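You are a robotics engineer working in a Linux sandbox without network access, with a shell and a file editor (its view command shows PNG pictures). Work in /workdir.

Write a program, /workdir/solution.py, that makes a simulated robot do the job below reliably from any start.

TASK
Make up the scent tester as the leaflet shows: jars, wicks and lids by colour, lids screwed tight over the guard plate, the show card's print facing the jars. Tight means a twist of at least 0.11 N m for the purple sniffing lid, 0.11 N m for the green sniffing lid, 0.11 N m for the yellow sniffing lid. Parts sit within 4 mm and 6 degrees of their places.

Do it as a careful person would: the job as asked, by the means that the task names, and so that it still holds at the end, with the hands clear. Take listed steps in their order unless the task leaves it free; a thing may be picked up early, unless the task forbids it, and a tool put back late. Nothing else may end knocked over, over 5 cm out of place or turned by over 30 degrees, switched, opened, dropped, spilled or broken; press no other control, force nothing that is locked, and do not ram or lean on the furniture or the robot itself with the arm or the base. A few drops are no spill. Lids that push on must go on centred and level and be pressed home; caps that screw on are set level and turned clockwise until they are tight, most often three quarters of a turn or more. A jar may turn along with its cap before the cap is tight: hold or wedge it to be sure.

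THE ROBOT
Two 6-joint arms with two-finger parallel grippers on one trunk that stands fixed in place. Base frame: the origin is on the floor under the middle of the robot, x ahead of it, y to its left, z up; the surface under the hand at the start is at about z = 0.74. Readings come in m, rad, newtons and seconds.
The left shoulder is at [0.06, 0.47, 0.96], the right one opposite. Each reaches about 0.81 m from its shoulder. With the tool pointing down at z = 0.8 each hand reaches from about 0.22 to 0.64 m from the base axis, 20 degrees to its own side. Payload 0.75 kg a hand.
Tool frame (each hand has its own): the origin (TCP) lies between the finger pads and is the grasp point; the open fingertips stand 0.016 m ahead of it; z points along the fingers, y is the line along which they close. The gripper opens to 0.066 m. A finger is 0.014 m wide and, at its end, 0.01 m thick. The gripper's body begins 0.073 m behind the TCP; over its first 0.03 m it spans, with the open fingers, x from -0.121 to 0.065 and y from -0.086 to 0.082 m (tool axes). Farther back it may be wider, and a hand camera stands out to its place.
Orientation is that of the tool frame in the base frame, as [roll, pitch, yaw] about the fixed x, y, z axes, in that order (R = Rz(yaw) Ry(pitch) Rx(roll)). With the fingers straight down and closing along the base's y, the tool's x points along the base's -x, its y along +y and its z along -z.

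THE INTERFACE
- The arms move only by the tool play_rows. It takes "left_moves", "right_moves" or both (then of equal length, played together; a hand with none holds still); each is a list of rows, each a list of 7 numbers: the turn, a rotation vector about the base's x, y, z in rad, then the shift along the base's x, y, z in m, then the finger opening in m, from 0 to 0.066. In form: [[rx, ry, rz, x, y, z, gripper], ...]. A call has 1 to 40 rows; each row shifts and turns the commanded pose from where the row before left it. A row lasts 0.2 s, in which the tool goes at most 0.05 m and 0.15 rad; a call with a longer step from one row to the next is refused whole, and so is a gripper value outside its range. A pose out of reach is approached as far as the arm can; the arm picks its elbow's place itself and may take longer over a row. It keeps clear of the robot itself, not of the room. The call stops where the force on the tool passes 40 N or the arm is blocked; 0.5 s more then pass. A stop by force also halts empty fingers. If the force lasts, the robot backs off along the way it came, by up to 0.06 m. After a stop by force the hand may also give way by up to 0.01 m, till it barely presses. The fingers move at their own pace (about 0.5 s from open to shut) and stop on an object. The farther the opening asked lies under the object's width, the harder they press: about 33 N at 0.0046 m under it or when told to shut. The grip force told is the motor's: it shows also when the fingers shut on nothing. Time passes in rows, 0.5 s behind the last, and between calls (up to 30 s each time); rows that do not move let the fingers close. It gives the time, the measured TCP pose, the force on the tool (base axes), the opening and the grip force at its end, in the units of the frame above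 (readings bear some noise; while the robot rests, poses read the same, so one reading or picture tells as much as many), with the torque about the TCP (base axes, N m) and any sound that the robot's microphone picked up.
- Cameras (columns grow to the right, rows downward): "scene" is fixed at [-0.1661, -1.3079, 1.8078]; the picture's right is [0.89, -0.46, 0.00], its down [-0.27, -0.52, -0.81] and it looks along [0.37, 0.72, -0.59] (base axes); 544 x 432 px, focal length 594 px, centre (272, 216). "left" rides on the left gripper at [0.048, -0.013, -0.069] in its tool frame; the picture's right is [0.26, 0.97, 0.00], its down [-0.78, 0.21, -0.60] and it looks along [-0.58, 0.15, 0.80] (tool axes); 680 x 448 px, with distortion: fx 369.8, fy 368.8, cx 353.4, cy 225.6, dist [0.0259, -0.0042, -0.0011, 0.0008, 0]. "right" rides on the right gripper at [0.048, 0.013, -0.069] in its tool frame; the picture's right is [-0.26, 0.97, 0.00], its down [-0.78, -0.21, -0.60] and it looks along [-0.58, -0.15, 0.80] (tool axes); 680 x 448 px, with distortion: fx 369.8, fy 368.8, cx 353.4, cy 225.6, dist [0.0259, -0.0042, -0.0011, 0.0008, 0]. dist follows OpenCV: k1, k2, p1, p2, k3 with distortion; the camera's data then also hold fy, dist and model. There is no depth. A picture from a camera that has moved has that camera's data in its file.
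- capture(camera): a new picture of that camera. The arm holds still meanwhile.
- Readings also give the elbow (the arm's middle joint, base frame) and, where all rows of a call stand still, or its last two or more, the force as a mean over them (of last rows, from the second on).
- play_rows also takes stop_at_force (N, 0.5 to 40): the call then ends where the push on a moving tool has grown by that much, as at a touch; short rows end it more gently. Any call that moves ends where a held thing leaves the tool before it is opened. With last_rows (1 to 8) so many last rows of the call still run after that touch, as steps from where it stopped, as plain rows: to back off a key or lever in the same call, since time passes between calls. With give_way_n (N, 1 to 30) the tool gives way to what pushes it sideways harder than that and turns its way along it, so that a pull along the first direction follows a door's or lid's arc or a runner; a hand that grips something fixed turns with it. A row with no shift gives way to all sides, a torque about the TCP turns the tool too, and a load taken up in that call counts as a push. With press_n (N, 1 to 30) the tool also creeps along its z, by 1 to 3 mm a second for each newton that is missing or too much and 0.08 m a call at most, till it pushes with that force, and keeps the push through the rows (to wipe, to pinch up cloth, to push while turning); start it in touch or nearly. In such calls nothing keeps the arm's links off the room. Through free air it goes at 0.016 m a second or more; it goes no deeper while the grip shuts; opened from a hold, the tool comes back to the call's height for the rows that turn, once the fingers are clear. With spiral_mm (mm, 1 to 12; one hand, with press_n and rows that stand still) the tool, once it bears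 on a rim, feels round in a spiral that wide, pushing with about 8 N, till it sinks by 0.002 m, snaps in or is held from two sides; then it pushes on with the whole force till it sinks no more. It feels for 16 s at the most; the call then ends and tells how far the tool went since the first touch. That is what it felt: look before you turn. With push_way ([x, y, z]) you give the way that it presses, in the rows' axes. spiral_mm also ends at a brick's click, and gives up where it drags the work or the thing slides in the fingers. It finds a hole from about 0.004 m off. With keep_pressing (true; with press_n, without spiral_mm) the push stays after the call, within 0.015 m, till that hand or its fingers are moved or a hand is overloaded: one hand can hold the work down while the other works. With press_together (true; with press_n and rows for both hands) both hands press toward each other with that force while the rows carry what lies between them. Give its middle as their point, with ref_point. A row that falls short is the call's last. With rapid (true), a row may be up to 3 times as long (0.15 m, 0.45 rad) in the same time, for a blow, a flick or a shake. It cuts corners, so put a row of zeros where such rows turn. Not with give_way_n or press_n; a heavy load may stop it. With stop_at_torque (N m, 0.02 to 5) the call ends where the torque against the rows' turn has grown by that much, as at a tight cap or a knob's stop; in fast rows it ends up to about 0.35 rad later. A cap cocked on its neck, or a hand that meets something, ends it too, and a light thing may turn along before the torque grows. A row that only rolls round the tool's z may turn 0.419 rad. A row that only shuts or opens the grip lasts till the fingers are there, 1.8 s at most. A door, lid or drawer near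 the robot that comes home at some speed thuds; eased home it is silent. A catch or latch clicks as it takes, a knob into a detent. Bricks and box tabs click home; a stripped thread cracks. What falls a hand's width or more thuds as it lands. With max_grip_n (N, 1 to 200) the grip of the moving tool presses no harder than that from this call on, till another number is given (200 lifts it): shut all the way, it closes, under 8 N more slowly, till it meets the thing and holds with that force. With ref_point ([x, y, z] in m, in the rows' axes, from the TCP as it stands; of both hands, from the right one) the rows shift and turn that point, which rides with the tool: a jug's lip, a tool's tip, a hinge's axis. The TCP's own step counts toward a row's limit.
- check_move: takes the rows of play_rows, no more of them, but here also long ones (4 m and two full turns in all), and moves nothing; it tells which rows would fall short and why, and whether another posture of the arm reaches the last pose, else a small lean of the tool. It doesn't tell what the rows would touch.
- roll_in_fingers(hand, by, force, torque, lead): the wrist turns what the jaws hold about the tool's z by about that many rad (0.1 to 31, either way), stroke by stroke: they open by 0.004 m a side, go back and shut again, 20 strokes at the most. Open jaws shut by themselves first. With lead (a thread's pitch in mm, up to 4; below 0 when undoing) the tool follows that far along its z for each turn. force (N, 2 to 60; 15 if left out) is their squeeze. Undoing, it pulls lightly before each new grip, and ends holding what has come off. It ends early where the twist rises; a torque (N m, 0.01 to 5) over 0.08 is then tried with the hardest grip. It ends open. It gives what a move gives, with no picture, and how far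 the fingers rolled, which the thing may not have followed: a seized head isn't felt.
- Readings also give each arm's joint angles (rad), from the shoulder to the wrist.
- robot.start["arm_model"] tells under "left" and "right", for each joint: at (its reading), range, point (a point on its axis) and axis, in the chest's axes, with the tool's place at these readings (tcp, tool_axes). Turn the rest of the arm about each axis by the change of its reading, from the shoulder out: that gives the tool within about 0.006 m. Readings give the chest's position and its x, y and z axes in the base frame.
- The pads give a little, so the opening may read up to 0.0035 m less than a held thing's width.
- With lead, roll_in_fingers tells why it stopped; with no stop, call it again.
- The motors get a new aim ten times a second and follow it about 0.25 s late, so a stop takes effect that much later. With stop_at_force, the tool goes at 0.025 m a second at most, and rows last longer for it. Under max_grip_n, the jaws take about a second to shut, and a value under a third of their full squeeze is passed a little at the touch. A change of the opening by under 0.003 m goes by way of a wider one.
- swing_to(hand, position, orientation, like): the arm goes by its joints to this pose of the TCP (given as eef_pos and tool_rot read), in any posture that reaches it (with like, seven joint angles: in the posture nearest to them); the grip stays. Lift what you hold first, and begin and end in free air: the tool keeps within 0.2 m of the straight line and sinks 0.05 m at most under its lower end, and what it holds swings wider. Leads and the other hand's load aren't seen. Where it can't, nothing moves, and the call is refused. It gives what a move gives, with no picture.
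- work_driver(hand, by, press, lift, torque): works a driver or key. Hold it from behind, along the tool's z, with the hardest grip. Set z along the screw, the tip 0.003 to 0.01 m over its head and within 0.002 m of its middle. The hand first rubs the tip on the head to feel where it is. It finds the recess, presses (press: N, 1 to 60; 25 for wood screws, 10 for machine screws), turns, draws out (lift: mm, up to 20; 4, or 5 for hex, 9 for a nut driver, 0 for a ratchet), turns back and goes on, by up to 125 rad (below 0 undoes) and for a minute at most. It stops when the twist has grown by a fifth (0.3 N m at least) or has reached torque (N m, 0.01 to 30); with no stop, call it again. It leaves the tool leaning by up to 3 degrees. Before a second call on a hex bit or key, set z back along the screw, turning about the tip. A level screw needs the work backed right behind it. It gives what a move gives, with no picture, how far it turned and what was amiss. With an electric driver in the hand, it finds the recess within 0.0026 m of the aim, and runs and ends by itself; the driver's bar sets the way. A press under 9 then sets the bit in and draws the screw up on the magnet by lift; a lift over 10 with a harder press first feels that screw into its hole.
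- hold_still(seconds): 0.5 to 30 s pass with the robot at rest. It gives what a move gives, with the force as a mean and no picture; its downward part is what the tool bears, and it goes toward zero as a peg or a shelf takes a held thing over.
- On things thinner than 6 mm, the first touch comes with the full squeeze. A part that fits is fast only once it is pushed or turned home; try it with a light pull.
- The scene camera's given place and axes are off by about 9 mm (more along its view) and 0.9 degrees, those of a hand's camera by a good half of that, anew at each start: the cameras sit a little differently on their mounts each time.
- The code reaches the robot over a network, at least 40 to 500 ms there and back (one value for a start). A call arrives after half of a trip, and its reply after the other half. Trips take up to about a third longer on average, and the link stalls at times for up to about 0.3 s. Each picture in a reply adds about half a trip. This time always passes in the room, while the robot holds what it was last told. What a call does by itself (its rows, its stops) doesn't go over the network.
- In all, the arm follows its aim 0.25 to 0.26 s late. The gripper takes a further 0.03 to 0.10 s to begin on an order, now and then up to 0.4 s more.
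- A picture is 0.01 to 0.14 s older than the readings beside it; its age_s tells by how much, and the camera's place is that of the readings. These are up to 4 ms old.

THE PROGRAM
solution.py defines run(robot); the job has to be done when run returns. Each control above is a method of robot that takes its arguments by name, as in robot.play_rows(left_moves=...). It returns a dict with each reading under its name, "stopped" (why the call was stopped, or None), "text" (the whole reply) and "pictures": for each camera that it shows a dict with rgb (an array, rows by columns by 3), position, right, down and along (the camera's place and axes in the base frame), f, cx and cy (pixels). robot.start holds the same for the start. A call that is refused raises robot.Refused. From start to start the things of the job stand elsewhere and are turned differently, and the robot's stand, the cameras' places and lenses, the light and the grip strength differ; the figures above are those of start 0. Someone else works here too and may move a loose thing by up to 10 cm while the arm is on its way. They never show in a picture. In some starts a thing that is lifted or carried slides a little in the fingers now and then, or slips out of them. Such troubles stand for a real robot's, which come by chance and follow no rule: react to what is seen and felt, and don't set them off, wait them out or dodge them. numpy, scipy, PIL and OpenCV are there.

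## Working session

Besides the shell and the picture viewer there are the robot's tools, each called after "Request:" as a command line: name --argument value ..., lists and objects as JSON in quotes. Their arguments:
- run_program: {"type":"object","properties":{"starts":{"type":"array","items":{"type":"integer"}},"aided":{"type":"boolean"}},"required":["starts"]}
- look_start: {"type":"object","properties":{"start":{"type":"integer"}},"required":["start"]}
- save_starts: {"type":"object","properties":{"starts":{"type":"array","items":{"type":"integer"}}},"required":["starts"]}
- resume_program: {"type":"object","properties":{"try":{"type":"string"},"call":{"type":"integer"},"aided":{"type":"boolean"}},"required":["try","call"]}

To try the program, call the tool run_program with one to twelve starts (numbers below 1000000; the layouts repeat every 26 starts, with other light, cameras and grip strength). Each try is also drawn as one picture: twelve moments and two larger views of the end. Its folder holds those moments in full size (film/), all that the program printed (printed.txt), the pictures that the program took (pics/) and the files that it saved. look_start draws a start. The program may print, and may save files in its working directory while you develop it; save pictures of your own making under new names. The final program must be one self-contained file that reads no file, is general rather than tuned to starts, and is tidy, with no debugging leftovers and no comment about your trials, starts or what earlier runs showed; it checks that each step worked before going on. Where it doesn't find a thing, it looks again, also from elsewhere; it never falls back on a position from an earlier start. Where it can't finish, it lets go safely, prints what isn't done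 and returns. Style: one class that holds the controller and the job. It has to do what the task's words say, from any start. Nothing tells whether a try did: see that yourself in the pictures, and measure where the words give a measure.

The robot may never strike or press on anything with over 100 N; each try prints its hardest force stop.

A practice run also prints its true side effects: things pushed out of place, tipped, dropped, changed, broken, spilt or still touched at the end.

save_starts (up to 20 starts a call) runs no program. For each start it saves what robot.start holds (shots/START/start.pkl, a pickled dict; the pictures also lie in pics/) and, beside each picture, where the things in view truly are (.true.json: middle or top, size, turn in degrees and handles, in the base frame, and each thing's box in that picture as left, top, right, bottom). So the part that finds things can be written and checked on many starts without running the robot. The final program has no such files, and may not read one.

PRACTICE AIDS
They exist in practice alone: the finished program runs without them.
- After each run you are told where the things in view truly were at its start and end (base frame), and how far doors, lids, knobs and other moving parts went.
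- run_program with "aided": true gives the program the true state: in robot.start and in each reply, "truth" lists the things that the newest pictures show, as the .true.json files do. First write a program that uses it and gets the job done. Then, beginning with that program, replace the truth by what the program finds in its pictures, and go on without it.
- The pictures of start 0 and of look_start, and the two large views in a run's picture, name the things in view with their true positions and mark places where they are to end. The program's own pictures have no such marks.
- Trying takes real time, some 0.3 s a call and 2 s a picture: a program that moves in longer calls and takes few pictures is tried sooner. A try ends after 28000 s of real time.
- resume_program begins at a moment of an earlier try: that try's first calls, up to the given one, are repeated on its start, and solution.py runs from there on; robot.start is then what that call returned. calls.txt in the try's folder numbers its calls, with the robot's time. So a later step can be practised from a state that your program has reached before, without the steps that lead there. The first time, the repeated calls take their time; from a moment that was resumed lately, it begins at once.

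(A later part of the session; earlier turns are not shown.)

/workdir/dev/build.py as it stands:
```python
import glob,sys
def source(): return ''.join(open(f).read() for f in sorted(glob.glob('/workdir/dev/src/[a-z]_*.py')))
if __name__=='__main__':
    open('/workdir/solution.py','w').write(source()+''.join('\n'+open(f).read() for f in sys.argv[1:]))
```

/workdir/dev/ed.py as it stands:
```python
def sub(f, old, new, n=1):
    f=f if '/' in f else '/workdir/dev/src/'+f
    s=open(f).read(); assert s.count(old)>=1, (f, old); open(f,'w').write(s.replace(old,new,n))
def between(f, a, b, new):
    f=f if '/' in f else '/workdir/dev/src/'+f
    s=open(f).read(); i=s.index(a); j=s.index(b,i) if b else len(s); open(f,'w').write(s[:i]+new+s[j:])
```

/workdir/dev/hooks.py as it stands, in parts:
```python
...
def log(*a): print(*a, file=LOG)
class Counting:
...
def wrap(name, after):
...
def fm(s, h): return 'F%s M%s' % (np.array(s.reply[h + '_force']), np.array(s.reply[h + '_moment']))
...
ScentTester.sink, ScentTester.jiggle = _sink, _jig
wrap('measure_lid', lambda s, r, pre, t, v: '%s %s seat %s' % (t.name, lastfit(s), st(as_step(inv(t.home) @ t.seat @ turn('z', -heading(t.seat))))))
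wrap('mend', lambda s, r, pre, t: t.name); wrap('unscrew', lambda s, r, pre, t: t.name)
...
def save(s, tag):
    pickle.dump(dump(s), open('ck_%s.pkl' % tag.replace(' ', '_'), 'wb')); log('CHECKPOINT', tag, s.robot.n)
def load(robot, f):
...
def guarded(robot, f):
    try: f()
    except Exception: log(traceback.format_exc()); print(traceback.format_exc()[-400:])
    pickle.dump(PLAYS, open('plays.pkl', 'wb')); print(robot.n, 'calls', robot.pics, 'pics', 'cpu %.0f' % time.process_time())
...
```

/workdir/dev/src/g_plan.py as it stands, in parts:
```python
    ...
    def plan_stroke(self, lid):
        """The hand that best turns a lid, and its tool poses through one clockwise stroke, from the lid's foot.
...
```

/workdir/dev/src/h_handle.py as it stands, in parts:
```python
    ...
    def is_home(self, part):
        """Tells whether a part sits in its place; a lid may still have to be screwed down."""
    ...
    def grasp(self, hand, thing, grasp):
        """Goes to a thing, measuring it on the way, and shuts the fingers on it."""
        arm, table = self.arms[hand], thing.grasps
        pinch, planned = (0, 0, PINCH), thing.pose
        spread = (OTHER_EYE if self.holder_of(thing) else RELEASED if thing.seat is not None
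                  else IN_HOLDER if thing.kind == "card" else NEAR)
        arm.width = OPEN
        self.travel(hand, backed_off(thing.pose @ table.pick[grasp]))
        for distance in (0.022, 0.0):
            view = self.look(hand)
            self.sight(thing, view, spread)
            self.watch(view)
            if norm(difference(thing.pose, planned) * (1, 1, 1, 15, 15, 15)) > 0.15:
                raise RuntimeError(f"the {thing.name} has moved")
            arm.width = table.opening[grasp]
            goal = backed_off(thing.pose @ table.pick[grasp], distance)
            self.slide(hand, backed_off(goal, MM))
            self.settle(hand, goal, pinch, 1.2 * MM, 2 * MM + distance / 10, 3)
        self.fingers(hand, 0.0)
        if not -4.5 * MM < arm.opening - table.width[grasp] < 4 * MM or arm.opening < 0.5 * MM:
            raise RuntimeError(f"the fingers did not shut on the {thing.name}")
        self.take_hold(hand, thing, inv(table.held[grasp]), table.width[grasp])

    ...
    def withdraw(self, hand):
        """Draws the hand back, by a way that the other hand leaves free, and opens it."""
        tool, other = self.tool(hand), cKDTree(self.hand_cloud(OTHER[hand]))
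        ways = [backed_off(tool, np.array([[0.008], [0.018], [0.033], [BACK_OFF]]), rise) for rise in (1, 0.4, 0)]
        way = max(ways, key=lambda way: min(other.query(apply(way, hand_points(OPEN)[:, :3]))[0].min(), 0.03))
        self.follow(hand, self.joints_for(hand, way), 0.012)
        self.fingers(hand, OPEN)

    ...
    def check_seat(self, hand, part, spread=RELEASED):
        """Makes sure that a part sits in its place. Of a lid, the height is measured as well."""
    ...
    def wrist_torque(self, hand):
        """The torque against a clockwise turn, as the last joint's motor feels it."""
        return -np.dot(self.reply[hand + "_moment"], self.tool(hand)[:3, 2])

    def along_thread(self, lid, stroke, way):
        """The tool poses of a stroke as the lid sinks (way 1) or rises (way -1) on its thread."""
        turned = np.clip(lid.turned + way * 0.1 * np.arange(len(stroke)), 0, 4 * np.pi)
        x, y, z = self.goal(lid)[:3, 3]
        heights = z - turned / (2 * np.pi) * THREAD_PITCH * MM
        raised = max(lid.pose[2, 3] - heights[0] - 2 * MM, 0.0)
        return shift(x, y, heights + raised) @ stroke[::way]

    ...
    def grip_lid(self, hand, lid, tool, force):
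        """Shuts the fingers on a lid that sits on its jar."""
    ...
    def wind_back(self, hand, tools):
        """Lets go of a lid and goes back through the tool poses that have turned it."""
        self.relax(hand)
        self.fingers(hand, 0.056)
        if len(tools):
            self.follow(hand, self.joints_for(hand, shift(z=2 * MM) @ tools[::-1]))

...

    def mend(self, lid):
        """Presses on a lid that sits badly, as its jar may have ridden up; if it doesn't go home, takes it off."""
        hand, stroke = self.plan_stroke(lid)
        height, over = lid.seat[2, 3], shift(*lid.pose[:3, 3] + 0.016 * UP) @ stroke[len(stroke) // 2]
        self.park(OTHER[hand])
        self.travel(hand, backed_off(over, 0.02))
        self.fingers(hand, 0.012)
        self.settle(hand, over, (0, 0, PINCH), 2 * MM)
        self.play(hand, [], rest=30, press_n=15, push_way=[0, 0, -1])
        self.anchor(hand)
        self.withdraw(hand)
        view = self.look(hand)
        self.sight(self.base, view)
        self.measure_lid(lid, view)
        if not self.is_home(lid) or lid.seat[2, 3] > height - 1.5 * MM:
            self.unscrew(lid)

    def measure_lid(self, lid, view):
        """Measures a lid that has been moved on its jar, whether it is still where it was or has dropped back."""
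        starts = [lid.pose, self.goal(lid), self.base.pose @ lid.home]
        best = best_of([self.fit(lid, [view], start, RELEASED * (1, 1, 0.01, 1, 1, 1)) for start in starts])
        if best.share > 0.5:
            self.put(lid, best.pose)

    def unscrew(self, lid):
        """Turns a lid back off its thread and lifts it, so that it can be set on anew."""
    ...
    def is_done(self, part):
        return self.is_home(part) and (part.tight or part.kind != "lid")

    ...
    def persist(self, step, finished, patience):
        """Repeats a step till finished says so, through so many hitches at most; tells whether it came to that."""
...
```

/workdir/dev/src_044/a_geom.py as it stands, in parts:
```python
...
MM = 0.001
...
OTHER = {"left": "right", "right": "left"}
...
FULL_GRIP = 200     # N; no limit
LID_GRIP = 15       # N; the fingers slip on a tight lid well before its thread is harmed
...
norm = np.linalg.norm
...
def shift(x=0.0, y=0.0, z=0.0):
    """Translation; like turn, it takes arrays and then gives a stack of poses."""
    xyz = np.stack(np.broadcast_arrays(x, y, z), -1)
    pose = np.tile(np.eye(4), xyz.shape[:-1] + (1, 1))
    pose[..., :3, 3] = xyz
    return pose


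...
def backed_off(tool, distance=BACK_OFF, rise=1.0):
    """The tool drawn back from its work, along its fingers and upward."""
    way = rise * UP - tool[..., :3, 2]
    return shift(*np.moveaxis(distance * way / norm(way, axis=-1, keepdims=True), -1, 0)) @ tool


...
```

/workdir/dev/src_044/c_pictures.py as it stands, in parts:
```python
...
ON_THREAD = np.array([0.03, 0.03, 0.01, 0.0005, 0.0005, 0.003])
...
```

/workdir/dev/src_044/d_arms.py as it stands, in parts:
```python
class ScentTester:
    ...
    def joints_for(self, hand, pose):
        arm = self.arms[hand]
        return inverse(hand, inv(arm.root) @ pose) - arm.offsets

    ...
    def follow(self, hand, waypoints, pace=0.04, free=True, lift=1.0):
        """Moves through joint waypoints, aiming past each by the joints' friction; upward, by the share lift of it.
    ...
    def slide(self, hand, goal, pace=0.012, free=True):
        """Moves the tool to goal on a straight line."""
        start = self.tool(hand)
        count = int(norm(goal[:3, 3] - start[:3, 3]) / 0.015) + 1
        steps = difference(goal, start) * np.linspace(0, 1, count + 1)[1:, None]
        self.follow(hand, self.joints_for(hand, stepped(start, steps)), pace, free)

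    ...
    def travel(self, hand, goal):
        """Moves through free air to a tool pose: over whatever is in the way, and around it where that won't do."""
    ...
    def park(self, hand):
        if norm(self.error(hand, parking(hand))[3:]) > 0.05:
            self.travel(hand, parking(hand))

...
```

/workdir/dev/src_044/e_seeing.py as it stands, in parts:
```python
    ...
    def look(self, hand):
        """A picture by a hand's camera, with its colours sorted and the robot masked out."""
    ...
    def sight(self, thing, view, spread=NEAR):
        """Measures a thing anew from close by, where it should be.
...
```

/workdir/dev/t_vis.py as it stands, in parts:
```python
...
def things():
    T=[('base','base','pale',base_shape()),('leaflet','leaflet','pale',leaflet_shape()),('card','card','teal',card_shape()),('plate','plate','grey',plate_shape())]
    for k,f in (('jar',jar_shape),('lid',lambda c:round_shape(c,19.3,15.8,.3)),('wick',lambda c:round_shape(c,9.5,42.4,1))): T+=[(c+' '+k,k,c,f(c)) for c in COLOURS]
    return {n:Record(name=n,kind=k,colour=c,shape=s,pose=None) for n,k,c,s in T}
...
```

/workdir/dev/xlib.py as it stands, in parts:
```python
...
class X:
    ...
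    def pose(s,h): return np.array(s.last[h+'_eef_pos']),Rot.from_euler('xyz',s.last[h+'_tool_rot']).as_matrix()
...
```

```bash
cd /workdir/dev; python3 - <<'EOF'
from ed import sub, between
between('h_handle.py','    def mend(self, lid):','    def measure_lid(','''    def mend(self, lid):
        """Works a lid that sits badly home, as its jar may have ridden up; if that doesn't help, takes it off."""
        hand, stroke = self.plan_stroke(lid)
        hold = stroke[len(stroke) // 2]
        self.park(OTHER[hand])
        self.travel(hand, backed_off(shift(*lid.pose[:3, 3]) @ hold, 0.03))
        self.measure_lid(hand, lid)
        height, start, home = lid.seat[2, 3], lid.pose[:3, 3], (self.base.pose @ lid.home)[:3, 3]
        self.grip_lid(hand, lid, shift(*start) @ hold, FULL_GRIP)
        for place in ([*2 * home[:2] - start[:2], start[2]], home):
            self.slide(hand, shift(*place) @ hold, pace=0.005, free=False)
        self.wind_back(hand, [])
        self.withdraw(hand)
        self.measure_lid(hand, lid)
        if not self.is_home(lid) or lid.seat[2, 3] > height - 1.5 * MM:
            self.unscrew(lid)

''')
sub('h_handle.py','''    def measure_lid(self, lid, view):
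        """Measures a lid that has been moved on its jar, whether it is still where it was or has dropped back."""
''','''    def measure_lid(self, hand, lid):
        """Measures a lid that has been moved on its jar, whether it is still where it was or has dropped back."""
        view = self.look(hand)
        self.sight(self.base, view)
''')
sub('h_handle.py','''            view = self.look(hand)
            self.sight(self.base, view)
            self.measure_lid(lid, view)
            tools''','''            self.measure_lid(hand, lid)
            tools''')
sub('/workdir/dev/hooks.py',"wrap('measure_lid', lambda s, r, pre, t, v:","wrap('measure_lid', lambda s, r, pre, h, t:")
EOF
cat > x3.py <<'EOF'
def truth(s, tag):
    t = s.robot.capture(camera='scene')['truth']; t = t['things'] if isinstance(t, dict) else t
    log('TRUTH', tag, ' '.join('%s:%.0f/%d' % (x['name'][0] + x['name'][-3:], x['centre'][2] * 1e3, x['tilt']) for x in t if any(k in x['name'] for k in ('jar', 'sniff', 'guard'))), [(x['centre'], x['yaw']) for x in t if 'base' in x['name']])
def wedge(s, lid, rise):
    hand, stroke = s.plan_stroke(lid)
    s.travel(hand, backed_off(shift(*lid.pose[:3, 3]) @ stroke[0], 0.03))
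    s.check_seat(hand, lid, ON_THREAD)
    tools = s.along_thread(lid, stroke, 1)
    s.grip_lid(hand, lid, tools[0], LID_GRIP)
    s.follow(hand, s.joints_for(hand, shift(z=rise * MM) @ tools[:1]), pace=0.005, free=False)
    s.follow(hand, s.joints_for(hand, shift(z=rise * MM) @ tools[1:4]), free=False); s.wrist_torque(hand)
    s.wind_back(hand, shift(z=rise * MM) @ tools[:3]); s.withdraw(hand)
def run(robot):
    robot = Counting(robot)
    s = load(robot, '040_start1045/ck_0411.pkl')
    lid = s.things['green lid']
    def go():
        print(s.persist(partial(s.advance, lid), partial(s.is_done, lid), 5))
        for rise in (11, 12):
            lid.tight = False; wedge(s, lid, rise); truth(s, 'wedged %d' % rise)
            for k in range(3):
                s.persist(partial(s.advance, lid), partial(s.is_done, lid), 1); truth(s, 'after')
                if s.is_done(lid): break
            else: break
    guarded(robot, go)
EOF
python3 build.py hooks.py x3.py; sed -n '/def sight/,/def watch/p' src/e_seeing.py; sed -n 1,40p src/c_pictures.py
```

```text
    def sight(self, thing, view, spread=NEAR):
        """Measures a thing anew from close by, where it should be.

        A view that makes it out badly is passed over if it was missed and then found at this very place before."""
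        is_base = thing is self.base
        if thing.shape.symmetry == ROUND and thing.pose[2, 2] > 0.9:
            spread = spread * (1, 1, 0.01, 1, 1, 1)
        start = footing(thing.pose, TABLE) if is_base else thing.pose
        fit = self.fit(thing, [view], start, spread)
        if fit.share < 0.75 and not self.holder_of(thing):
            nudges = ([(lean, 0, 0, 0, 0, 0) for lean in (-0.08, -0.04, 0.04, 0.08)] if thing.kind == "card"
                      else [(0, 0, 0, x, y, 0) for x, y in product((-3 * MM, 3 * MM), repeat=2)])
            fit = best_of([fit] + [self.fit(thing, [view], start, spread, nudge=nudge) for nudge in nudges])
        if fit.share > (0.6 if is_base else 0.5) and fit.expected >= 8:
            self.put(thing, fit.pose)
            return
        confirmed = thing.missed_at is not None and norm(thing.missed_at - thing.pose[:2, 3]) < 6 * MM
        if fit.expected < (60 if is_base else 8) or confirmed and fit.share > 0.2:
            return
        if not self.holder_of(thing):
            thing.missed_at, thing.seat = thing.pose[:2, 3], None
            self.locate(thing, [] if thing.kind == "card" else [view], thing.missed_at - 0.13, thing.missed_at + 0.13)
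            if is_base and thing.pose is None:
                self.put(thing, start)
        raise RuntimeError(f"the {thing.name} isn't where it was")

    def second_view(self, hand):
        """A picture by a hand that looks on, placed by the base that it shows."""
        view = self.look(hand)
        fit = self.fit(self.base, [view], self.base.pose, OTHER_EYE)
        if fit.share > 0.5:
            view.camera = self.base.pose @ inv(fit.pose) @ view.camera
        return view

    def measure_held(self, hand, views):
        """Finds how the held thing lies in the fingers. An onlooker's view may only move it along the pads."""
        thing, pivot, fits = self.arms[hand].held, self.tool(hand) @ shift(z=PINCH), []
        for swing, x, z in [(0, 0, 0)] + list(product((0, -0.15, 0.15, -0.3, 0.3), (0, -0.005, 0.005), (0.002, 0.008))):
            start = pivot @ shift(x, 0, z) @ turn("y", swing) @ inv(pivot) @ thing.pose
            fits.append(self.fit(thing, views, start, IN_FINGERS, pivot))
            if fits[-1].share > 0.8 - 0.005 * len(fits):
                break
        best = best_of(fits)
        if best.share < 0.45:
            raise RuntimeError(f"the {thing.name} can't be made out in the fingers")
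        taken = np.ones(6) if len(views) == 1 else np.array([0, 1, 0, 1, 0, 1])
        step = taken * as_step(inv(pivot) @ best.pose @ inv(thing.pose) @ pivot)
        self.put(thing, pivot @ motion(step) @ inv(pivot) @ thing.pose)

    def measure_across(self, hand, view):
        """Finds how the held thing lies across the fingers, which the hand's own camera tells best."""
        thing, pivot = self.arms[hand].held, self.tool(hand) @ shift(z=PINCH)
        best = best_of([self.fit(thing, [view], thing.pose, ACROSS_FINGERS, pivot, nudge=(0, 0, 0, 0, y * MM, 0))
                        for y in (0, -2, 2)])
        if best.share < 0.45 and best.expected >= 8:
            raise RuntimeError(f"the {thing.name} can't be made out in the fingers")
        self.put(thing, best.pose)


# ---------------------------------------------------------------- pictures

# Hue range, saturation range and the width in pixels of print or glare that is closed over.
PALETTE = {"purple": (235, 300, 0.22, 1, 7), "green": (80, 145, 0.2, 1, 7), "yellow": (38, 65, 0.42, 1, 7),
           "teal": (148, 205, 0.14, 1, 13), "table": (15, 42, 0.17, 0.42, 1),
           "grey": (0, 360, 0, 0.15, 1), "pale": (0, 360, 0, 0.17, 7)}

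# The weights of red, green and blue that tell a colour from grey, even under glare.
TINTS = {"purple": (0.3, -1, 0.7), "green": (-0.6, 1, -0.4), "yellow": (0.3, 0.7, -1), "teal": (-1, 0.5, 0.5)}

# How far a fit may turn and shift a thing, about and along its x, y and z.
UNCALIBRATED = np.array([0.06, 0.06, 0.1, 0.01, 0.01, 0.015])
ON_TABLE = np.array([0.002, 0.002, 0.3, 0.01, 0.01, 0.0003])
IN_HOLDER = np.array([0.03, 0.002, 0.1, 0.005, 0.005, 0.0005])
ANYHOW = np.array([0.3, 0.3, 0.3, 0.01, 0.01, 0.01])
NEAR = np.array([0.005, 0.005, 0.1, 0.004, 0.004, 0.001])
OTHER_EYE = np.array([0.01, 0.01, 0.02, 0.003, 0.003, 0.003])
SEATED = np.array([0.01, 0.01, 0.02, 0.001, 0.001, 0.001])
RELEASED = np.array([0.08, 0.08, 0.08, 0.002, 0.002, 0.004])
ON_THREAD = np.array([0.03, 0.03, 0.01, 0.0005, 0.0005, 0.003])
IN_FINGERS = np.array([0.02, 0.1, 0.02, 0.003, 0.001, 0.003])
ACROSS_FINGERS = np.array([0.02, 0.001, 0.02, 0.0001, 0.001, 0.0001])


def project(view, points):
    """Pixels of points given in the camera's frame."""
    depth = np.maximum(points[..., 2], 0.005)
    u, v = np.clip(points[..., 0] / depth, -4, 4), np.clip(points[..., 1] / depth, -4, 4)
    k1, k2, p1, p2 = view.distortion[:4]
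    r2 = np.minimum(u * u + v * v, 2.0)
    radial = 1 + k1 * r2 + k2 * r2 * r2
    return np.stack([u * radial + 2 * p1 * u * v + p2 * (r2 + 2 * u * u),
                     v * radial + p1 * (r2 + 2 * v * v) + 2 * p2 * u * v], -1) * view.focal + view.centre


def pixels_of(view, pose, points):
    return project(view, apply(inv(view.camera) @ pose, points))
```

Request:
resume_program --try "040_start1045" --call 411 --aided true

```text
start 1045: the program ran to its end; ended at 988 s after 143 calls; force stops 0; side effects: none; picture: runs/045_start1045/film.png
truly, at the start (base frame, m): tester base middle [0.501, -0.092, 0.754], turned 178.0 degrees; purple scent jar middle [0.673, 0.085, 0.77], turned 76.0 degrees; purple scent wick middle [0.576, 0.174, 0.762], turned 62.0 degrees; green scent jar middle [0.452, 0.105, 0.77], turned -156.0 degrees; green scent wick middle [0.673, 0.159, 0.762], turned 64.0 degrees; yellow scent jar middle [0.546, 0.081, 0.77], turned -143.0 degrees; yellow scent wick middle [0.48, 0.167, 0.762], turned 37.0 degrees; guard plate middle [0.679, -0.161, 0.747], turned -102.0 degrees; teal show card middle [0.687, -0.373, 0.801], turned -88.0 degrees; purple sniffing lid middle [0.526, -0.365, 0.748], turned -124.0 degrees; green sniffing lid middle [0.553, -0.254, 0.748], turned -75.0 degrees; yellow sniffing lid middle [0.469, -0.291, 0.748], turned 78.0 degrees; small left-foot grey bear slipper middle [0.487, 0.361, 0.773], turned -88.0 degrees; small right-foot purple rabbit slipper middle [0.488, 0.458, 0.768], turned 85.0 degrees
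truly, at the end (base frame, m): tester base middle [0.501, -0.092, 0.754], turned 178.0 degrees; purple scent jar middle [0.568, -0.085, 0.782], turned -2.0 degrees; green scent jar middle [0.501, -0.082, 0.782], turned 177.0 degrees; yellow scent jar middle [0.435, -0.08, 0.782], turned 178.0 degrees; yellow scent wick middle [0.435, -0.079, 0.788], turned 50.0 degrees; guard plate middle [0.501, -0.082, 0.792], turned 178.0 degrees; teal show card middle [0.687, -0.373, 0.801], turned -88.0 degrees; purple sniffing lid middle [0.568, -0.085, 0.809], turned -19.0 degrees; green sniffing lid middle [0.501, -0.082, 0.809], turned -48.0 degrees; yellow sniffing lid middle [0.469, -0.291, 0.748], turned 78.0 degrees; small right-foot purple rabbit slipper middle [0.488, 0.458, 0.768], turned 85.0 degrees; small left-foot grey bear slipper middle [0.487, 0.361, 0.773], turned -88.0 degrees; card holder middle [0.688, -0.373, 0.752], turned -88.0 degrees; tester leaflet middle [0.882, -0.128, 0.873], turned -99.0 degrees
True
554 calls 18 pics cpu 7
```

```bash
cd /workdir/dev; grep -vE 'settle|fingers' /workdir/runs/045_start1045/log.txt | cut -c1-210 | tail -48
```

```text
 481 p7    883.0 sight base share 0.93 met 150 n1 r[  0.1   0.1  -0.1] t[  -0.0    0.3   -0.2]
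 481 p7    883.0 sight green lid share 1.00 met 64 n2 r[ -0.5  -0.1   0.0] t[   0.1    0.0   -0.4] seat r[  0.1   0.1   0.0] t[  -0.4    0.4    0.8]
 482 p7    885.0 slide r[ -0.1   0.2   0.1] t[  -0.5   -1.8   -0.2] Fz 2
 486 p7    891.9 wrist_torque 0.21 turned 13.5 g 14 p [ -0.10   0.10  20.60]
TRUTH wedged 11 pjar:782/0 gjar:782/0 yjar:782/0 gate:792/0 plid:809/0 glid:809/0 [([0.501, -0.092, 0.754], 178.0)]
 492 p8    899.2 plan_stroke ======== green lid right n 33 tilt 7
 493 p8    901.0 travel right r[ -0.3   0.3  -0.1] t[  -1.0   -1.0   -4.3] q[  0.69   1.02   0.59   0.08   1.51  -1.70]
 494 p9    901.0 sight base share 0.99 met 159 n1 r[ -0.0  -0.0   0.1] t[   0.1   -0.1    0.2]
 494 p9    901.0 sight green lid share 1.00 met 61 n2 r[  0.3  -0.2   0.0] t[   0.0    0.0    0.3] seat r[ -0.2   0.2  -0.0] t[  -0.5    0.4    1.1]
 495 p9    903.0 slide r[ -0.2   0.2   0.0] t[  -0.3    0.6   -0.6] Fz 2
 498 p9    909.0 wrist_torque 0.17 turned 13.8 g 14 p [ -0.40   0.80  11.50]
 499 p9    910.7 wrist_torque 0.26 turned 14.1 g 16 p [  0.30  -1.80  10.90]
 500 p9    912.3 wrist_torque 0.39 turned 14.4 g 13 p [ -0.20  -1.40  10.50]
 504 p10   917.4 sight base share 1.00 met 8 n1 r[  0.1  -0.0  -0.1] t[  -0.3   -0.2   -0.2]
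 504 p10   917.4 sight green lid share 1.00 met 61 n2 r[ -0.1   0.6   0.0] t[   0.2    0.2   -0.2] seat r[ -0.1  -0.3   0.0] t[  -0.6    0.2    0.9]
 508 p10   924.4 wrist_torque 0.20 turned 14.5 g 16 p [  0.00  -0.50  11.00]
 509 p10   925.6 wrist_torque 0.19 turned 14.6 g 15 p [ -0.50  -0.30  10.20]
 510 p10   926.8 wrist_torque 0.20 turned 14.7 g 13 p [ -0.40  -0.10   9.70]
 511 p10   928.1 wrist_torque 0.38 turned 14.8 g 15 p [ -0.00  -1.00   9.50]
 516 p11   933.8 sight base share 1.00 met 129 n1 r[ -0.1   0.0   0.1] t[   0.2    0.1    0.1]
 516 p11   933.8 sight green lid share 0.95 met 56 n2 r[  0.8  -1.1  -0.0] t[  -0.3   -0.3    0.4] seat r[ -0.9   0.8  -0.0] t[  -0.3    0.4    1.2]
 516 p11   933.8 advance CK green lid done True cpu 5
TRUTH after pjar:782/0 gjar:782/0 yjar:782/0 gate:792/0 plid:809/0 glid:809/0 ylid:748/0 [([0.501, -0.092, 0.754], 178.0)]
 517 p12   933.8 plan_stroke ======== green lid right n 33 tilt 7
 518 p12   936.3 travel right r[ -0.0  -0.2  -0.1] t[   0.3    1.5    0.9] q[  0.69   1.02   0.61   0.08   1.50  -1.70]
 519 p13   936.3 sight base share 0.94 met 147 n1 r[  0.0  -0.0  -0.0] t[   0.0   -0.0   -0.0]
 519 p13   936.3 sight green lid share 1.00 met 58 n2 r[ -0.9   0.6   0.0] t[   0.0   -0.0   -0.4] seat r[  0.1   0.2   0.0] t[  -0.4    0.4    0.9]
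 520 p13   938.6 slide r[ -0.1   0.1   0.1] t[   0.1   -1.7    0.8] Fz 2
 524 p13   945.8 wrist_torque 0.21 turned 14.8 g 15 p [ -0.20  -0.00  21.20]
TRUTH wedged 12 pjar:782/0 gjar:782/0 yjar:782/0 gate:792/0 plid:809/0 glid:809/0 [([0.501, -0.092, 0.754], 178.0)]
 530 p14   953.1 plan_stroke ======== green lid right n 33 tilt 7
 531 p14   954.9 travel right r[ -0.3   0.5  -0.1] t[  -1.1   -0.7   -3.7] q[  0.69   1.02   0.60   0.08   1.50  -1.70]
 532 p15   954.9 sight base share 1.00 met 160 n1 r[  0.0   0.0  -0.0] t[   0.1    0.1    0.3]
 532 p15   954.9 sight green lid share 1.00 met 59 n2 r[  0.1  -0.1   0.0] t[  -0.1   -0.1    0.3] seat r[ -0.1   0.3   0.0] t[  -0.3    0.5    1.2]
 533 p15   957.2 slide r[  0.0   0.0   0.2] t[   1.1    0.1    2.2] Fz 1
 536 p15   963.2 wrist_torque 0.19 turned 15.1 g 16 p [ -0.60   0.50  13.30]
 537 p15   964.9 wrist_torque 0.27 turned 15.4 g 16 p [  0.40  -1.60  12.30]
 538 p15   966.5 wrist_torque 0.35 turned 15.7 g 16 p [  0.10  -1.50  11.60]
 542 p16   971.6 sight base share 0.95 met 20 n1 r[  0.1  -0.0  -0.2] t[  -0.1   -0.1   -0.4]
 542 p16   971.6 sight green lid share 1.00 met 64 n2 r[ -0.5   0.3   0.0] t[   0.1    0.4   -0.4] seat r[  0.4   0.1  -0.0] t[  -0.4    0.1    0.7]
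 545 p16   976.8 wrist_torque 0.23 turned 15.8 g 15 p [ -0.10  -0.40  11.80]
 546 p16   978.6 wrist_torque 0.15 turned 15.9 g 16 p [ -0.50   0.10  11.20]
 547 p16   980.3 wrist_torque 0.24 turned 16.0 g 15 p [ -0.30   0.30  10.90]
 548 p16   981.5 wrist_torque 0.45 turned 16.1 g 16 p [  0.30  -0.50  10.30]
 553 p17   987.0 sight base share 1.00 met 131 n1 r[ -0.1   0.0   0.1] t[  -0.1    0.1    0.2]
 553 p17   987.0 sight green lid share 0.96 met 57 n2 r[  1.1  -0.9  -0.0] t[   0.0   -0.3    0.5] seat r[ -0.7   0.9  -0.0] t[  -0.5    0.4    1.2]
 553 p17   987.0 advance CK green lid done True cpu 7
TRUTH after pjar:782/0 gjar:782/0 yjar:782/0 gate:792/0 plid:809/0 glid:809/0 ylid:748/0 [([0.501, -0.092, 0.754], 178.0)]
```

```bash
cd /workdir/dev; cat > x3.py <<'EOF'
def truth(s, tag):
    t = s.robot.capture(camera='scene')['truth']; t = t['things'] if isinstance(t, dict) else t
    log('TRUTH', tag, ' '.join('%s:%.0f/%d' % (x['name'][0] + x['name'][-3:], x['centre'][2] * 1e3, x['tilt']) for x in t if any(k in x['name'] for k in ('jar', 'sniff', 'guard'))), [(x['centre'], x['yaw']) for x in t if 'base' in x['name']])
    return [x['tilt'] for x in t if 'guard' in x['name']][0] > 2
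def wedge(s, lid, rise, n=3):
    hand, stroke = s.plan_stroke(lid)
    s.travel(hand, backed_off(shift(*lid.pose[:3, 3]) @ stroke[0], 0.03))
    s.check_seat(hand, lid, ON_THREAD)
    tools = s.along_thread(lid, stroke, 1)
    s.grip_lid(hand, lid, tools[0], LID_GRIP)
    s.follow(hand, s.joints_for(hand, shift(z=rise * MM) @ tools[:1]), pace=0.005, free=False)
    s.follow(hand, s.joints_for(hand, shift(z=rise * MM) @ tools[1:n + 1]), free=False); s.wrist_torque(hand); lid.turned += 0.1 * n
    s.wind_back(hand, shift(z=rise * MM) @ tools[:n]); s.withdraw(hand)
def run(robot):
    robot = Counting(robot)
    s = load(robot, '040_start1045/ck_0411.pkl')
    lid = s.things['green lid']
    def go():
        wedge(s, lid, -1, 30); wedge(s, lid, -1, 20)
        for rise in (9, 11, 13, 15, 13, 12):
            lid.tight = False; wedge(s, lid, rise, 8)
            if not truth(s, 'wedged %d' % rise): continue
            for k in range(3):
                s.persist(partial(s.advance, lid), partial(s.is_done, lid), 1); truth(s, 'after')
                if s.is_done(lid): break
            break
    guarded(robot, go)
EOF
python3 build.py hooks.py x3.py
```

```text
(no output)
```

Request:
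resume_program --try "040_start1045" --call 411 --aided true

```text
start 1045: the program ran to its end; ended at 1042 s after 149 calls; force stops 0; side effects: none; picture: runs/046_start1045/film.png
truly, at the start (base frame, m): tester base middle [0.501, -0.092, 0.754], turned 178.0 degrees; purple scent jar middle [0.673, 0.085, 0.77], turned 76.0 degrees; purple scent wick middle [0.576, 0.174, 0.762], turned 62.0 degrees; green scent jar middle [0.452, 0.105, 0.77], turned -156.0 degrees; green scent wick middle [0.673, 0.159, 0.762], turned 64.0 degrees; yellow scent jar middle [0.546, 0.081, 0.77], turned -143.0 degrees; yellow scent wick middle [0.48, 0.167, 0.762], turned 37.0 degrees; guard plate middle [0.679, -0.161, 0.747], turned -102.0 degrees; teal show card middle [0.687, -0.373, 0.801], turned -88.0 degrees; purple sniffing lid middle [0.526, -0.365, 0.748], turned -124.0 degrees; green sniffing lid middle [0.553, -0.254, 0.748], turned -75.0 degrees; yellow sniffing lid middle [0.469, -0.291, 0.748], turned 78.0 degrees; small left-foot grey bear slipper middle [0.487, 0.361, 0.773], turned -88.0 degrees; small right-foot purple rabbit slipper middle [0.488, 0.458, 0.768], turned 85.0 degrees
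truly, at the end (base frame, m): tester base middle [0.501, -0.092, 0.754], turned 178.0 degrees; purple scent jar middle [0.569, -0.084, 0.783], turned -2.0 degrees; green scent jar middle [0.504, -0.083, 0.785], turned 178.0 degrees; yellow scent jar middle [0.435, -0.08, 0.782], turned 178.0 degrees; yellow scent wick middle [0.434, -0.08, 0.788], turned 50.0 degrees; guard plate middle [0.504, -0.083, 0.801], turned 178.0 degrees; teal show card middle [0.687, -0.373, 0.801], turned -88.0 degrees; purple sniffing lid middle [0.57, -0.085, 0.81], turned -20.0 degrees; green sniffing lid middle [0.507, -0.083, 0.815], turned 133.0 degrees; yellow sniffing lid middle [0.469, -0.291, 0.748], turned 78.0 degrees; small right-foot purple rabbit slipper middle [0.488, 0.458, 0.768], turned 85.0 degrees; card holder middle [0.688, -0.373, 0.752], turned -88.0 degrees; small left-foot grey bear slipper middle [0.487, 0.361, 0.773], turned -88.0 degrees; tester leaflet middle [0.882, -0.128, 0.873], turned -99.0 degrees
Hitch: the green lid doesn't sit right.
Hitch: the base isn't where it was.
Hitch: the green lid doesn't sit right.
560 calls 28 pics cpu 13
```

```bash
cd /workdir/dev; grep -vE 'settle|fingers|sight base|travel' /workdir/runs/046_start1045/log.txt | cut -c1-210 | sed -n '/TRUTH/,$p' | head -60
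```

```text
TRUTH wedged 9 pjar:782/0 gjar:782/0 yjar:782/0 gate:792/0 plid:809/0 glid:812/0 [([0.501, -0.092, 0.754], 178.0)]
 450 p4    823.6 plan_stroke ======== green lid right n 33 tilt 7
 452 p5    825.3 sight green lid share 1.00 met 59 n2 r[  0.2  -0.1   0.0] t[  -0.3   -0.3   -0.2] seat r[ -0.6  -0.2  -0.0] t[  -0.2    0.6    4.1]
 453 p5    827.4 slide r[ -0.2   0.2   0.1] t[  -1.1   -1.3    0.1] Fz 3
 457 p5    835.3 wrist_torque 0.01 turned 6.3 g 14 p [ -0.60   0.30  21.50]
TRUTH wedged 11 pjar:782/0 gjar:782/0 yjar:782/0 gate:792/0 plid:809/0 glid:812/0 [([0.501, -0.092, 0.754], 178.0)]
 463 p6    843.7 plan_stroke ======== green lid right n 33 tilt 7
 465 p7    845.5 sight green lid share 1.00 met 59 n2 r[ -0.2   0.9   0.0] t[   0.3   -0.0   -0.3] seat r[ -0.4  -1.0   0.0] t[  -0.5    0.6    3.8]
 466 p7    847.6 slide r[  0.0  -0.2   0.2] t[   0.4    0.5    1.3] Fz 3
 469 p7    854.7 wrist_torque 0.02 turned 7.1 g 13 p [  0.00   0.30  24.10]
TRUTH wedged 13 pjar:783/3 gjar:787/6 yjar:783/0 gate:801/6 plid:810/3 glid:815/6 [([0.501, -0.092, 0.754], 178.0)]
 475 p8    863.1 plan_stroke ======== green lid right n 33 tilt 7
 477 p9    864.9 sight green lid share 0.58 met 33 n6 r[ -2.1   5.2   0.0] t[   2.2    1.3   -0.4] seat r[  1.9  -6.2   0.1] t[  -2.7   -0.7    3.4]
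!! 477 p9 advance the green lid doesn't sit right [base 0.80/161][green lid 0.48/56]
TRUTH after pjar:783/3 gjar:787/6 yjar:783/0 gate:801/6 plid:810/3 glid:815/6 ylid:748/0 [([0.501, -0.092, 0.754], 178.0)]
 482 p10   871.2 recover ok
 482 p10   871.2 plan_stroke ======== green lid right n 33 tilt 7
 484 p11   875.0 measure_lid green lid share 1.00 met 61 n4 seat r[  0.5  -6.1   0.1] t[  -4.0   -0.1    7.1]
 485 p11   877.5 slide r[ -0.6   0.3  -0.1] t[  -1.9    0.3    1.6] Fz 3
 488 p11   881.5 slide r[ -0.2   0.4   0.5] t[  -4.7    2.1   -0.4] Fz -3
 489 p11   882.9 slide r[ -0.4   0.5  -0.2] t[  -3.1   -0.9   -6.5] Fz 7
 494 p12   888.7 measure_lid green lid share 1.00 met 62 n4 seat r[  0.8  -6.6   0.1] t[  -3.8   -0.2    7.7]
 494 p12   888.7 plan_stroke ======== green lid right n 33 tilt 7
 496 p13   893.3 measure_lid green lid share 1.00 met 59 n4 seat r[ -0.6  -6.2   0.2] t[  -4.1   -1.0    7.3]
 497 p13   895.7 slide r[ -0.3   0.2   0.3] t[   0.9    1.4    1.5] Fz 8
 504 p14   915.9 measure_lid green lid share 0.86 met 51 n4 seat r[  1.8  -4.2  -0.1] t[  -3.9   -1.3    7.0]
 510 p15   934.7 measure_lid green lid share 0.86 met 50 n4 seat r[  1.6  -3.6  -0.1] t[  -3.4   -1.3    7.3]
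 513 p15   946.2 slide r[ -0.4   0.7  -0.1] t[  -1.3   -0.1  -10.9] Fz -2
 514 p16   946.2 measure_held green lid share 1.00 met 40 n1 r[  0.0   3.6  -0.0] t[  -3.4    0.1   -1.3]
 514 p16   946.2 unscrew green lid
 514 p16   946.2 mend green lid
 514 p16   946.2 advance CK green lid done False cpu 8
 514 p16   946.2 plan ======== green lid right cost 0.7 direct held
 516 p17   950.5 locate base 0.0 
!! 516 p17 sight the base isn't where it was [base 0.55/121][base 0.54/121]
TRUTH after pjar:783/3 gjar:782/0 yjar:782/0 gate:801/6 plid:810/3 glid:842/0 ylid:748/0 [([0.501, -0.092, 0.754], 178.0)]
 518 p18   953.9 slide r[ -0.2  -0.1  -0.2] t[   1.9    0.4    0.7] Fz -5
 518 p18   953.9 recover ok
 527 p22   970.7 advance CK green lid done False cpu 10
 527 p22   970.7 plan ======== green lid right cost 1.7 direct held
 530 p23   979.5 measure_held green lid share 1.00 met 40 n6 r[ -0.2   0.1   0.0] t[   0.1    0.0   -0.3]
 532 p24   981.5 measure_held green lid share 1.00 met 41 n6 r[ -0.1   0.4  -0.0] t[   0.0   -0.0   -0.1]
 533 p24   983.6 slide r[ -0.1   0.2  -0.1] t[  -1.2   -0.8   -0.3] Fz 9
 533 p24   983.6 sink green lid to -4 True n=0 (1.3 0.9 -3.1)
 534 p24   984.9 slide r[ -0.4   0.5  -0.0] t[  -2.4   -1.6   -4.3] Fz 12
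 537 p24   999.4 sink green lid to -8 False n=3 (2.6 1.7 -3.4) (0.7 0.7 -3.2) (0.6 -0.2 -3.4) (0.1 -0.5 -3.4)
 538 p24  1001.2 lower green lid True 3.6
 543 p25  1007.0 sight green lid share 1.00 met 63 n2 r[ -0.3   4.3  -0.0] t[   2.5    0.0    2.5] seat r[  0.5  -4.3  -0.0] t[  -2.5   -0.1    8.2]
 543 p25  1007.0 advance CK green lid done False cpu 12
 543 p25  1007.0 plan_stroke ======== green lid right n 33 tilt 7
 545 p26  1011.6 sight green lid share 0.97 met 56 n6 r[  0.5   0.1  -0.0] t[   0.9    0.0   -0.3] seat r[ -0.0  -4.4  -0.0] t[  -3.4   -0.2    7.9]
 546 p26  1013.8 slide r[  0.0   0.2   0.0] t[   0.4    0.3    3.2] Fz 3
 552 p26  1024.4 wrist_torque 0.05 turned 1.4 g 12 p [ -1.10   1.00  16.00]
 553 p26  1027.3 wrist_torque 0.03 turned 2.3 g 12 p [ -1.70   0.90  15.90]
 554 p26  1030.1 wrist_torque 0.06 turned 3.2 g 13 p [ -1.50   1.50  15.80]
 555 p26  1032.1 wrist_torque 0.11 turned 3.7 g 13 p [ -1.50   2.30  15.50]
 559 p27  1041.7 sight green lid share 0.90 met 48 n6 r[  1.7   1.4  -0.0] t[   0.9   -0.6   -1.4] seat r[ -1.6  -5.9  -0.1] t[  -4.3    0.4    6.5]
!! 559 p27 advance the green lid doesn't sit right [base 0.60/40][base 0.31/75]
TRUTH after pjar:783/3 gjar:785/6 yjar:782/0 gate:801/6 plid:810/3 glid:815/6 ylid:748/0 [([0.501, -0.092, 0.754], 178.0)]
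```

```bash
cd /workdir/dev; python3 - <<'EOF'
s=open('x3.py').read()
i=s.index('def run(robot)')
s=s[:i]+'''def pull(s, lid, over, up):
    hand, stroke = s.plan_stroke(lid)
    hold = stroke[len(stroke) // 2]
    s.travel(hand, backed_off(shift(*lid.pose[:3, 3]) @ hold, 0.03))
    s.measure_lid(hand, lid)
    start, home = lid.pose[:3, 3], (s.base.pose @ lid.home)[:3, 3]
    s.grip_lid(hand, lid, shift(*start) @ hold, FULL_GRIP)
    way = (home - start)[:2] / norm((home - start)[:2])
    for k in (0, over / 2, over):
        goal = shift(*home[:2] + k * MM * way, start[2] + up * MM) @ hold
        s.slide(hand, goal, pace=0.005, free=False); log('   F', fm(s, hand))
        t = s.robot.capture(camera='scene')['truth']; t = t['things'] if isinstance(t, dict) else t
        log('   ', [(x['name'][:9], x['centre'], x['tilt']) for x in t if any(k in x['name'] for k in ('jar', 'green sniff', 'guard', 'base'))])
    s.wind_back(hand, []); s.withdraw(hand)
def run(robot):
    robot = Counting(robot)
    s = load(robot, '040_start1045/ck_0411.pkl')
    lid = s.things['green lid']
    def go():
        wedge(s, lid, -1, 30); wedge(s, lid, -1, 20)
        for rise in (13, 15, 13, 12):
            lid.tight = False; wedge(s, lid, rise, 8)
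            if not truth(s, 'wedged %d' % rise): continue
            save(s, 'hung')
            for over, up in ((8, 0), (8, 4), (14, 2)):
                pull(s, lid, over, up)
                if not truth(s, 'after %d %d' % (over, up)): break
            break
    guarded(robot, go)
'''
open('x4.py','w').write(s)
EOF
python3 build.py hooks.py x4.py
```

```text
(no output)
```

Request:
resume_program --try "040_start1045" --call 411 --aided true

```text
start 1045: the program ran to its end; ended at 852 s after 61 calls; force stops 0; side effects: none; picture: runs/047_start1045/film.png
truly, at the start (base frame, m): tester base middle [0.501, -0.092, 0.754], turned 178.0 degrees; purple scent jar middle [0.673, 0.085, 0.77], turned 76.0 degrees; purple scent wick middle [0.576, 0.174, 0.762], turned 62.0 degrees; green scent jar middle [0.452, 0.105, 0.77], turned -156.0 degrees; green scent wick middle [0.673, 0.159, 0.762], turned 64.0 degrees; yellow scent jar middle [0.546, 0.081, 0.77], turned -143.0 degrees; yellow scent wick middle [0.48, 0.167, 0.762], turned 37.0 degrees; guard plate middle [0.679, -0.161, 0.747], turned -102.0 degrees; teal show card middle [0.687, -0.373, 0.801], turned -88.0 degrees; purple sniffing lid middle [0.526, -0.365, 0.748], turned -124.0 degrees; green sniffing lid middle [0.553, -0.254, 0.748], turned -75.0 degrees; yellow sniffing lid middle [0.469, -0.291, 0.748], turned 78.0 degrees; small left-foot grey bear slipper middle [0.487, 0.361, 0.773], turned -88.0 degrees; small right-foot purple rabbit slipper middle [0.488, 0.458, 0.768], turned 85.0 degrees
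truly, at the end (base frame, m): tester base middle [0.501, -0.092, 0.754], turned 178.0 degrees; purple scent jar middle [0.568, -0.085, 0.782], turned -2.0 degrees; green scent jar middle [0.501, -0.083, 0.782], turned 178.0 degrees; yellow scent jar middle [0.435, -0.08, 0.782], turned 178.0 degrees; yellow scent wick middle [0.435, -0.08, 0.788], turned 51.0 degrees; guard plate middle [0.502, -0.083, 0.792], turned 178.0 degrees; teal show card middle [0.687, -0.373, 0.801], turned -88.0 degrees; purple sniffing lid middle [0.568, -0.085, 0.809], turned -20.0 degrees; green sniffing lid middle [0.501, -0.083, 0.812], turned -40.0 degrees; yellow sniffing lid middle [0.469, -0.291, 0.748], turned 78.0 degrees; small right-foot purple rabbit slipper middle [0.488, 0.458, 0.768], turned 85.0 degrees; small left-foot grey bear slipper middle [0.487, 0.361, 0.773], turned -88.0 degrees; card holder middle [0.688, -0.373, 0.752], turned -88.0 degrees; tester leaflet middle [0.882, -0.128, 0.873], turned -99.0 degrees
472 calls 9 pics cpu 4
```

```bash
cd /workdir/dev; grep -vE 'settle|fingers|sight base|travel|plan_s' /workdir/runs/047_start1045/log.txt | cut -c1-290 | sed -n '/TRUTH/,$p' | head -60
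```

```text
TRUTH wedged 13 pjar:784/4 gjar:786/6 yjar:782/0 gate:801/6 plid:810/4 glid:815/6 [([0.501, -0.092, 0.754], 178.0)]
CHECKPOINT hung 455
 457 p5    835.6 measure_lid green lid share 1.00 met 59 n4 seat r[  0.0  -5.8  -0.0] t[  -4.0   -0.4    7.1]
 458 p5    837.9 slide r[  0.0   0.1   0.4] t[  -1.1    1.3    2.6] Fz 1
 462 p5    843.0 slide r[  0.3   0.5   0.3] t[  -2.7    0.2   -1.3] Fz -2
   F F[ 13.30  10.70  -2.50] M[ -0.07   0.05  -0.03]
    [('tester ba', [0.501, -0.092, 0.754], 0), ('purple sc', [0.569, -0.084, 0.783], 3), ('green sce', [0.503, -0.082, 0.787], 5), ('yellow sc', [0.435, -0.08, 0.782], 0), ('guard pla', [0.505, -0.081, 0.801], 6), ('green sni', [0.506, -0.082, 0.816], 5)]
 464 p6    844.7 slide r[  0.1   0.6   0.1] t[  -4.4    1.7   -2.0] Fz -2
   F F[ 14.90  10.40  -2.40] M[ -0.18  -0.03   0.00]
    [('tester ba', [0.501, -0.092, 0.754], 0), ('purple sc', [0.568, -0.085, 0.783], 3), ('green sce', [0.502, -0.083, 0.787], 3), ('yellow sc', [0.435, -0.08, 0.783], 0), ('guard pla', [0.504, -0.082, 0.801], 6), ('green sni', [0.503, -0.084, 0.817], 3)]
 466 p7    846.3 slide r[ -0.2   1.0   0.9] t[  -6.0    3.5   -3.1] Fz -2
   F F[ 14.90   8.90  -2.50] M[ -0.14  -0.07  -0.03]
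    [('tester ba', [0.501, -0.092, 0.754], 0), ('purple sc', [0.568, -0.085, 0.784], 3), ('green sce', [0.501, -0.084, 0.788], 4), ('yellow sc', [0.435, -0.08, 0.783], 0), ('guard pla', [0.502, -0.083, 0.801], 6), ('green sni', [0.501, -0.085, 0.818], 4)]
TRUTH after 8 0 pjar:782/0 gjar:782/0 yjar:782/0 gate:792/0 plid:809/0 glid:812/0 ylid:748/0 [([0.501, -0.092, 0.754], 178.0)]
```

```bash
cd /workdir/dev; python3 - <<'EOF'
from ed import sub, between
between('h_handle.py','    def mend(self, lid):','    def measure_lid(','''    def mend(self, lid):
        """Draws a lid that sits badly toward its place; if it doesn't then drop home, takes it off.

        Its jar may have ridden up with the plate, which then hangs on the rim of another neck."""
        hand, stroke = self.plan_stroke(lid)
        hold = stroke[len(stroke) // 2]
        self.park(OTHER[hand])
        self.travel(hand, backed_off(shift(*lid.pose[:3, 3]) @ hold, 0.03))
        self.measure_lid(hand, lid)
        height, start = lid.seat[2, 3], shift(*lid.pose[:3, 3]) @ hold
        pull = (self.goal(lid) - lid.pose)[:2, 3].clip(-4 * MM, 4 * MM)
        self.grip_lid(hand, lid, start, FULL_GRIP)
        for share in (1.5, 2.5, 3.5):
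            self.slide(hand, shift(*share * pull) @ start, pace=0.005, free=False)
        self.wind_back(hand, [])
        self.withdraw(hand)
        self.measure_lid(hand, lid)
        if not self.is_home(lid) or lid.seat[2, 3] > height - 1.5 * MM:
            self.unscrew(lid)

''')
s=open('x3.py').read().replace('(9, 11, 13, 15, 13, 12)','(13, 15, 13, 12)')
open('x3.py','w').write(s)
EOF
python3 build.py hooks.py x3.py
```

```text
(no output)
```

Request:
resume_program --try "040_start1045" --call 411 --aided true

```text
start 1045: the program ran to its end; ended at 1031 s after 149 calls; force stops 0; side effects: none; picture: runs/048_start1045/film.png
truly, at the start (base frame, m): tester base middle [0.501, -0.092, 0.754], turned 178.0 degrees; purple scent jar middle [0.673, 0.085, 0.77], turned 76.0 degrees; purple scent wick middle [0.576, 0.174, 0.762], turned 62.0 degrees; green scent jar middle [0.452, 0.105, 0.77], turned -156.0 degrees; green scent wick middle [0.673, 0.159, 0.762], turned 64.0 degrees; yellow scent jar middle [0.546, 0.081, 0.77], turned -143.0 degrees; yellow scent wick middle [0.48, 0.167, 0.762], turned 37.0 degrees; guard plate middle [0.679, -0.161, 0.747], turned -102.0 degrees; teal show card middle [0.687, -0.373, 0.801], turned -88.0 degrees; purple sniffing lid middle [0.526, -0.365, 0.748], turned -124.0 degrees; green sniffing lid middle [0.553, -0.254, 0.748], turned -75.0 degrees; yellow sniffing lid middle [0.469, -0.291, 0.748], turned 78.0 degrees; small left-foot grey bear slipper middle [0.487, 0.361, 0.773], turned -88.0 degrees; small right-foot purple rabbit slipper middle [0.488, 0.458, 0.768], turned 85.0 degrees
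truly, at the end (base frame, m): tester base middle [0.501, -0.092, 0.754], turned 178.0 degrees; purple scent jar middle [0.567, -0.084, 0.782], turned -2.0 degrees; green scent jar middle [0.502, -0.082, 0.782], turned 178.0 degrees; yellow scent jar middle [0.435, -0.081, 0.782], turned 178.0 degrees; yellow scent wick middle [0.434, -0.08, 0.788], turned 50.0 degrees; guard plate middle [0.501, -0.082, 0.792], turned 179.0 degrees; teal show card middle [0.687, -0.373, 0.801], turned -88.0 degrees; purple sniffing lid middle [0.567, -0.084, 0.809], turned -20.0 degrees; green sniffing lid middle [0.502, -0.082, 0.815], turned 2.0 degrees; yellow sniffing lid middle [0.469, -0.291, 0.748], turned 78.0 degrees; small right-foot purple rabbit slipper middle [0.488, 0.458, 0.768], turned 85.0 degrees; small left-foot grey bear slipper middle [0.487, 0.361, 0.773], turned -88.0 degrees; card holder middle [0.688, -0.373, 0.752], turned -88.0 degrees; tester leaflet middle [0.882, -0.128, 0.873], turned -99.0 degrees
Hitch: the base isn't where it was.
Hitch: the green lid isn't where it was.
560 calls 34 pics cpu 15
```

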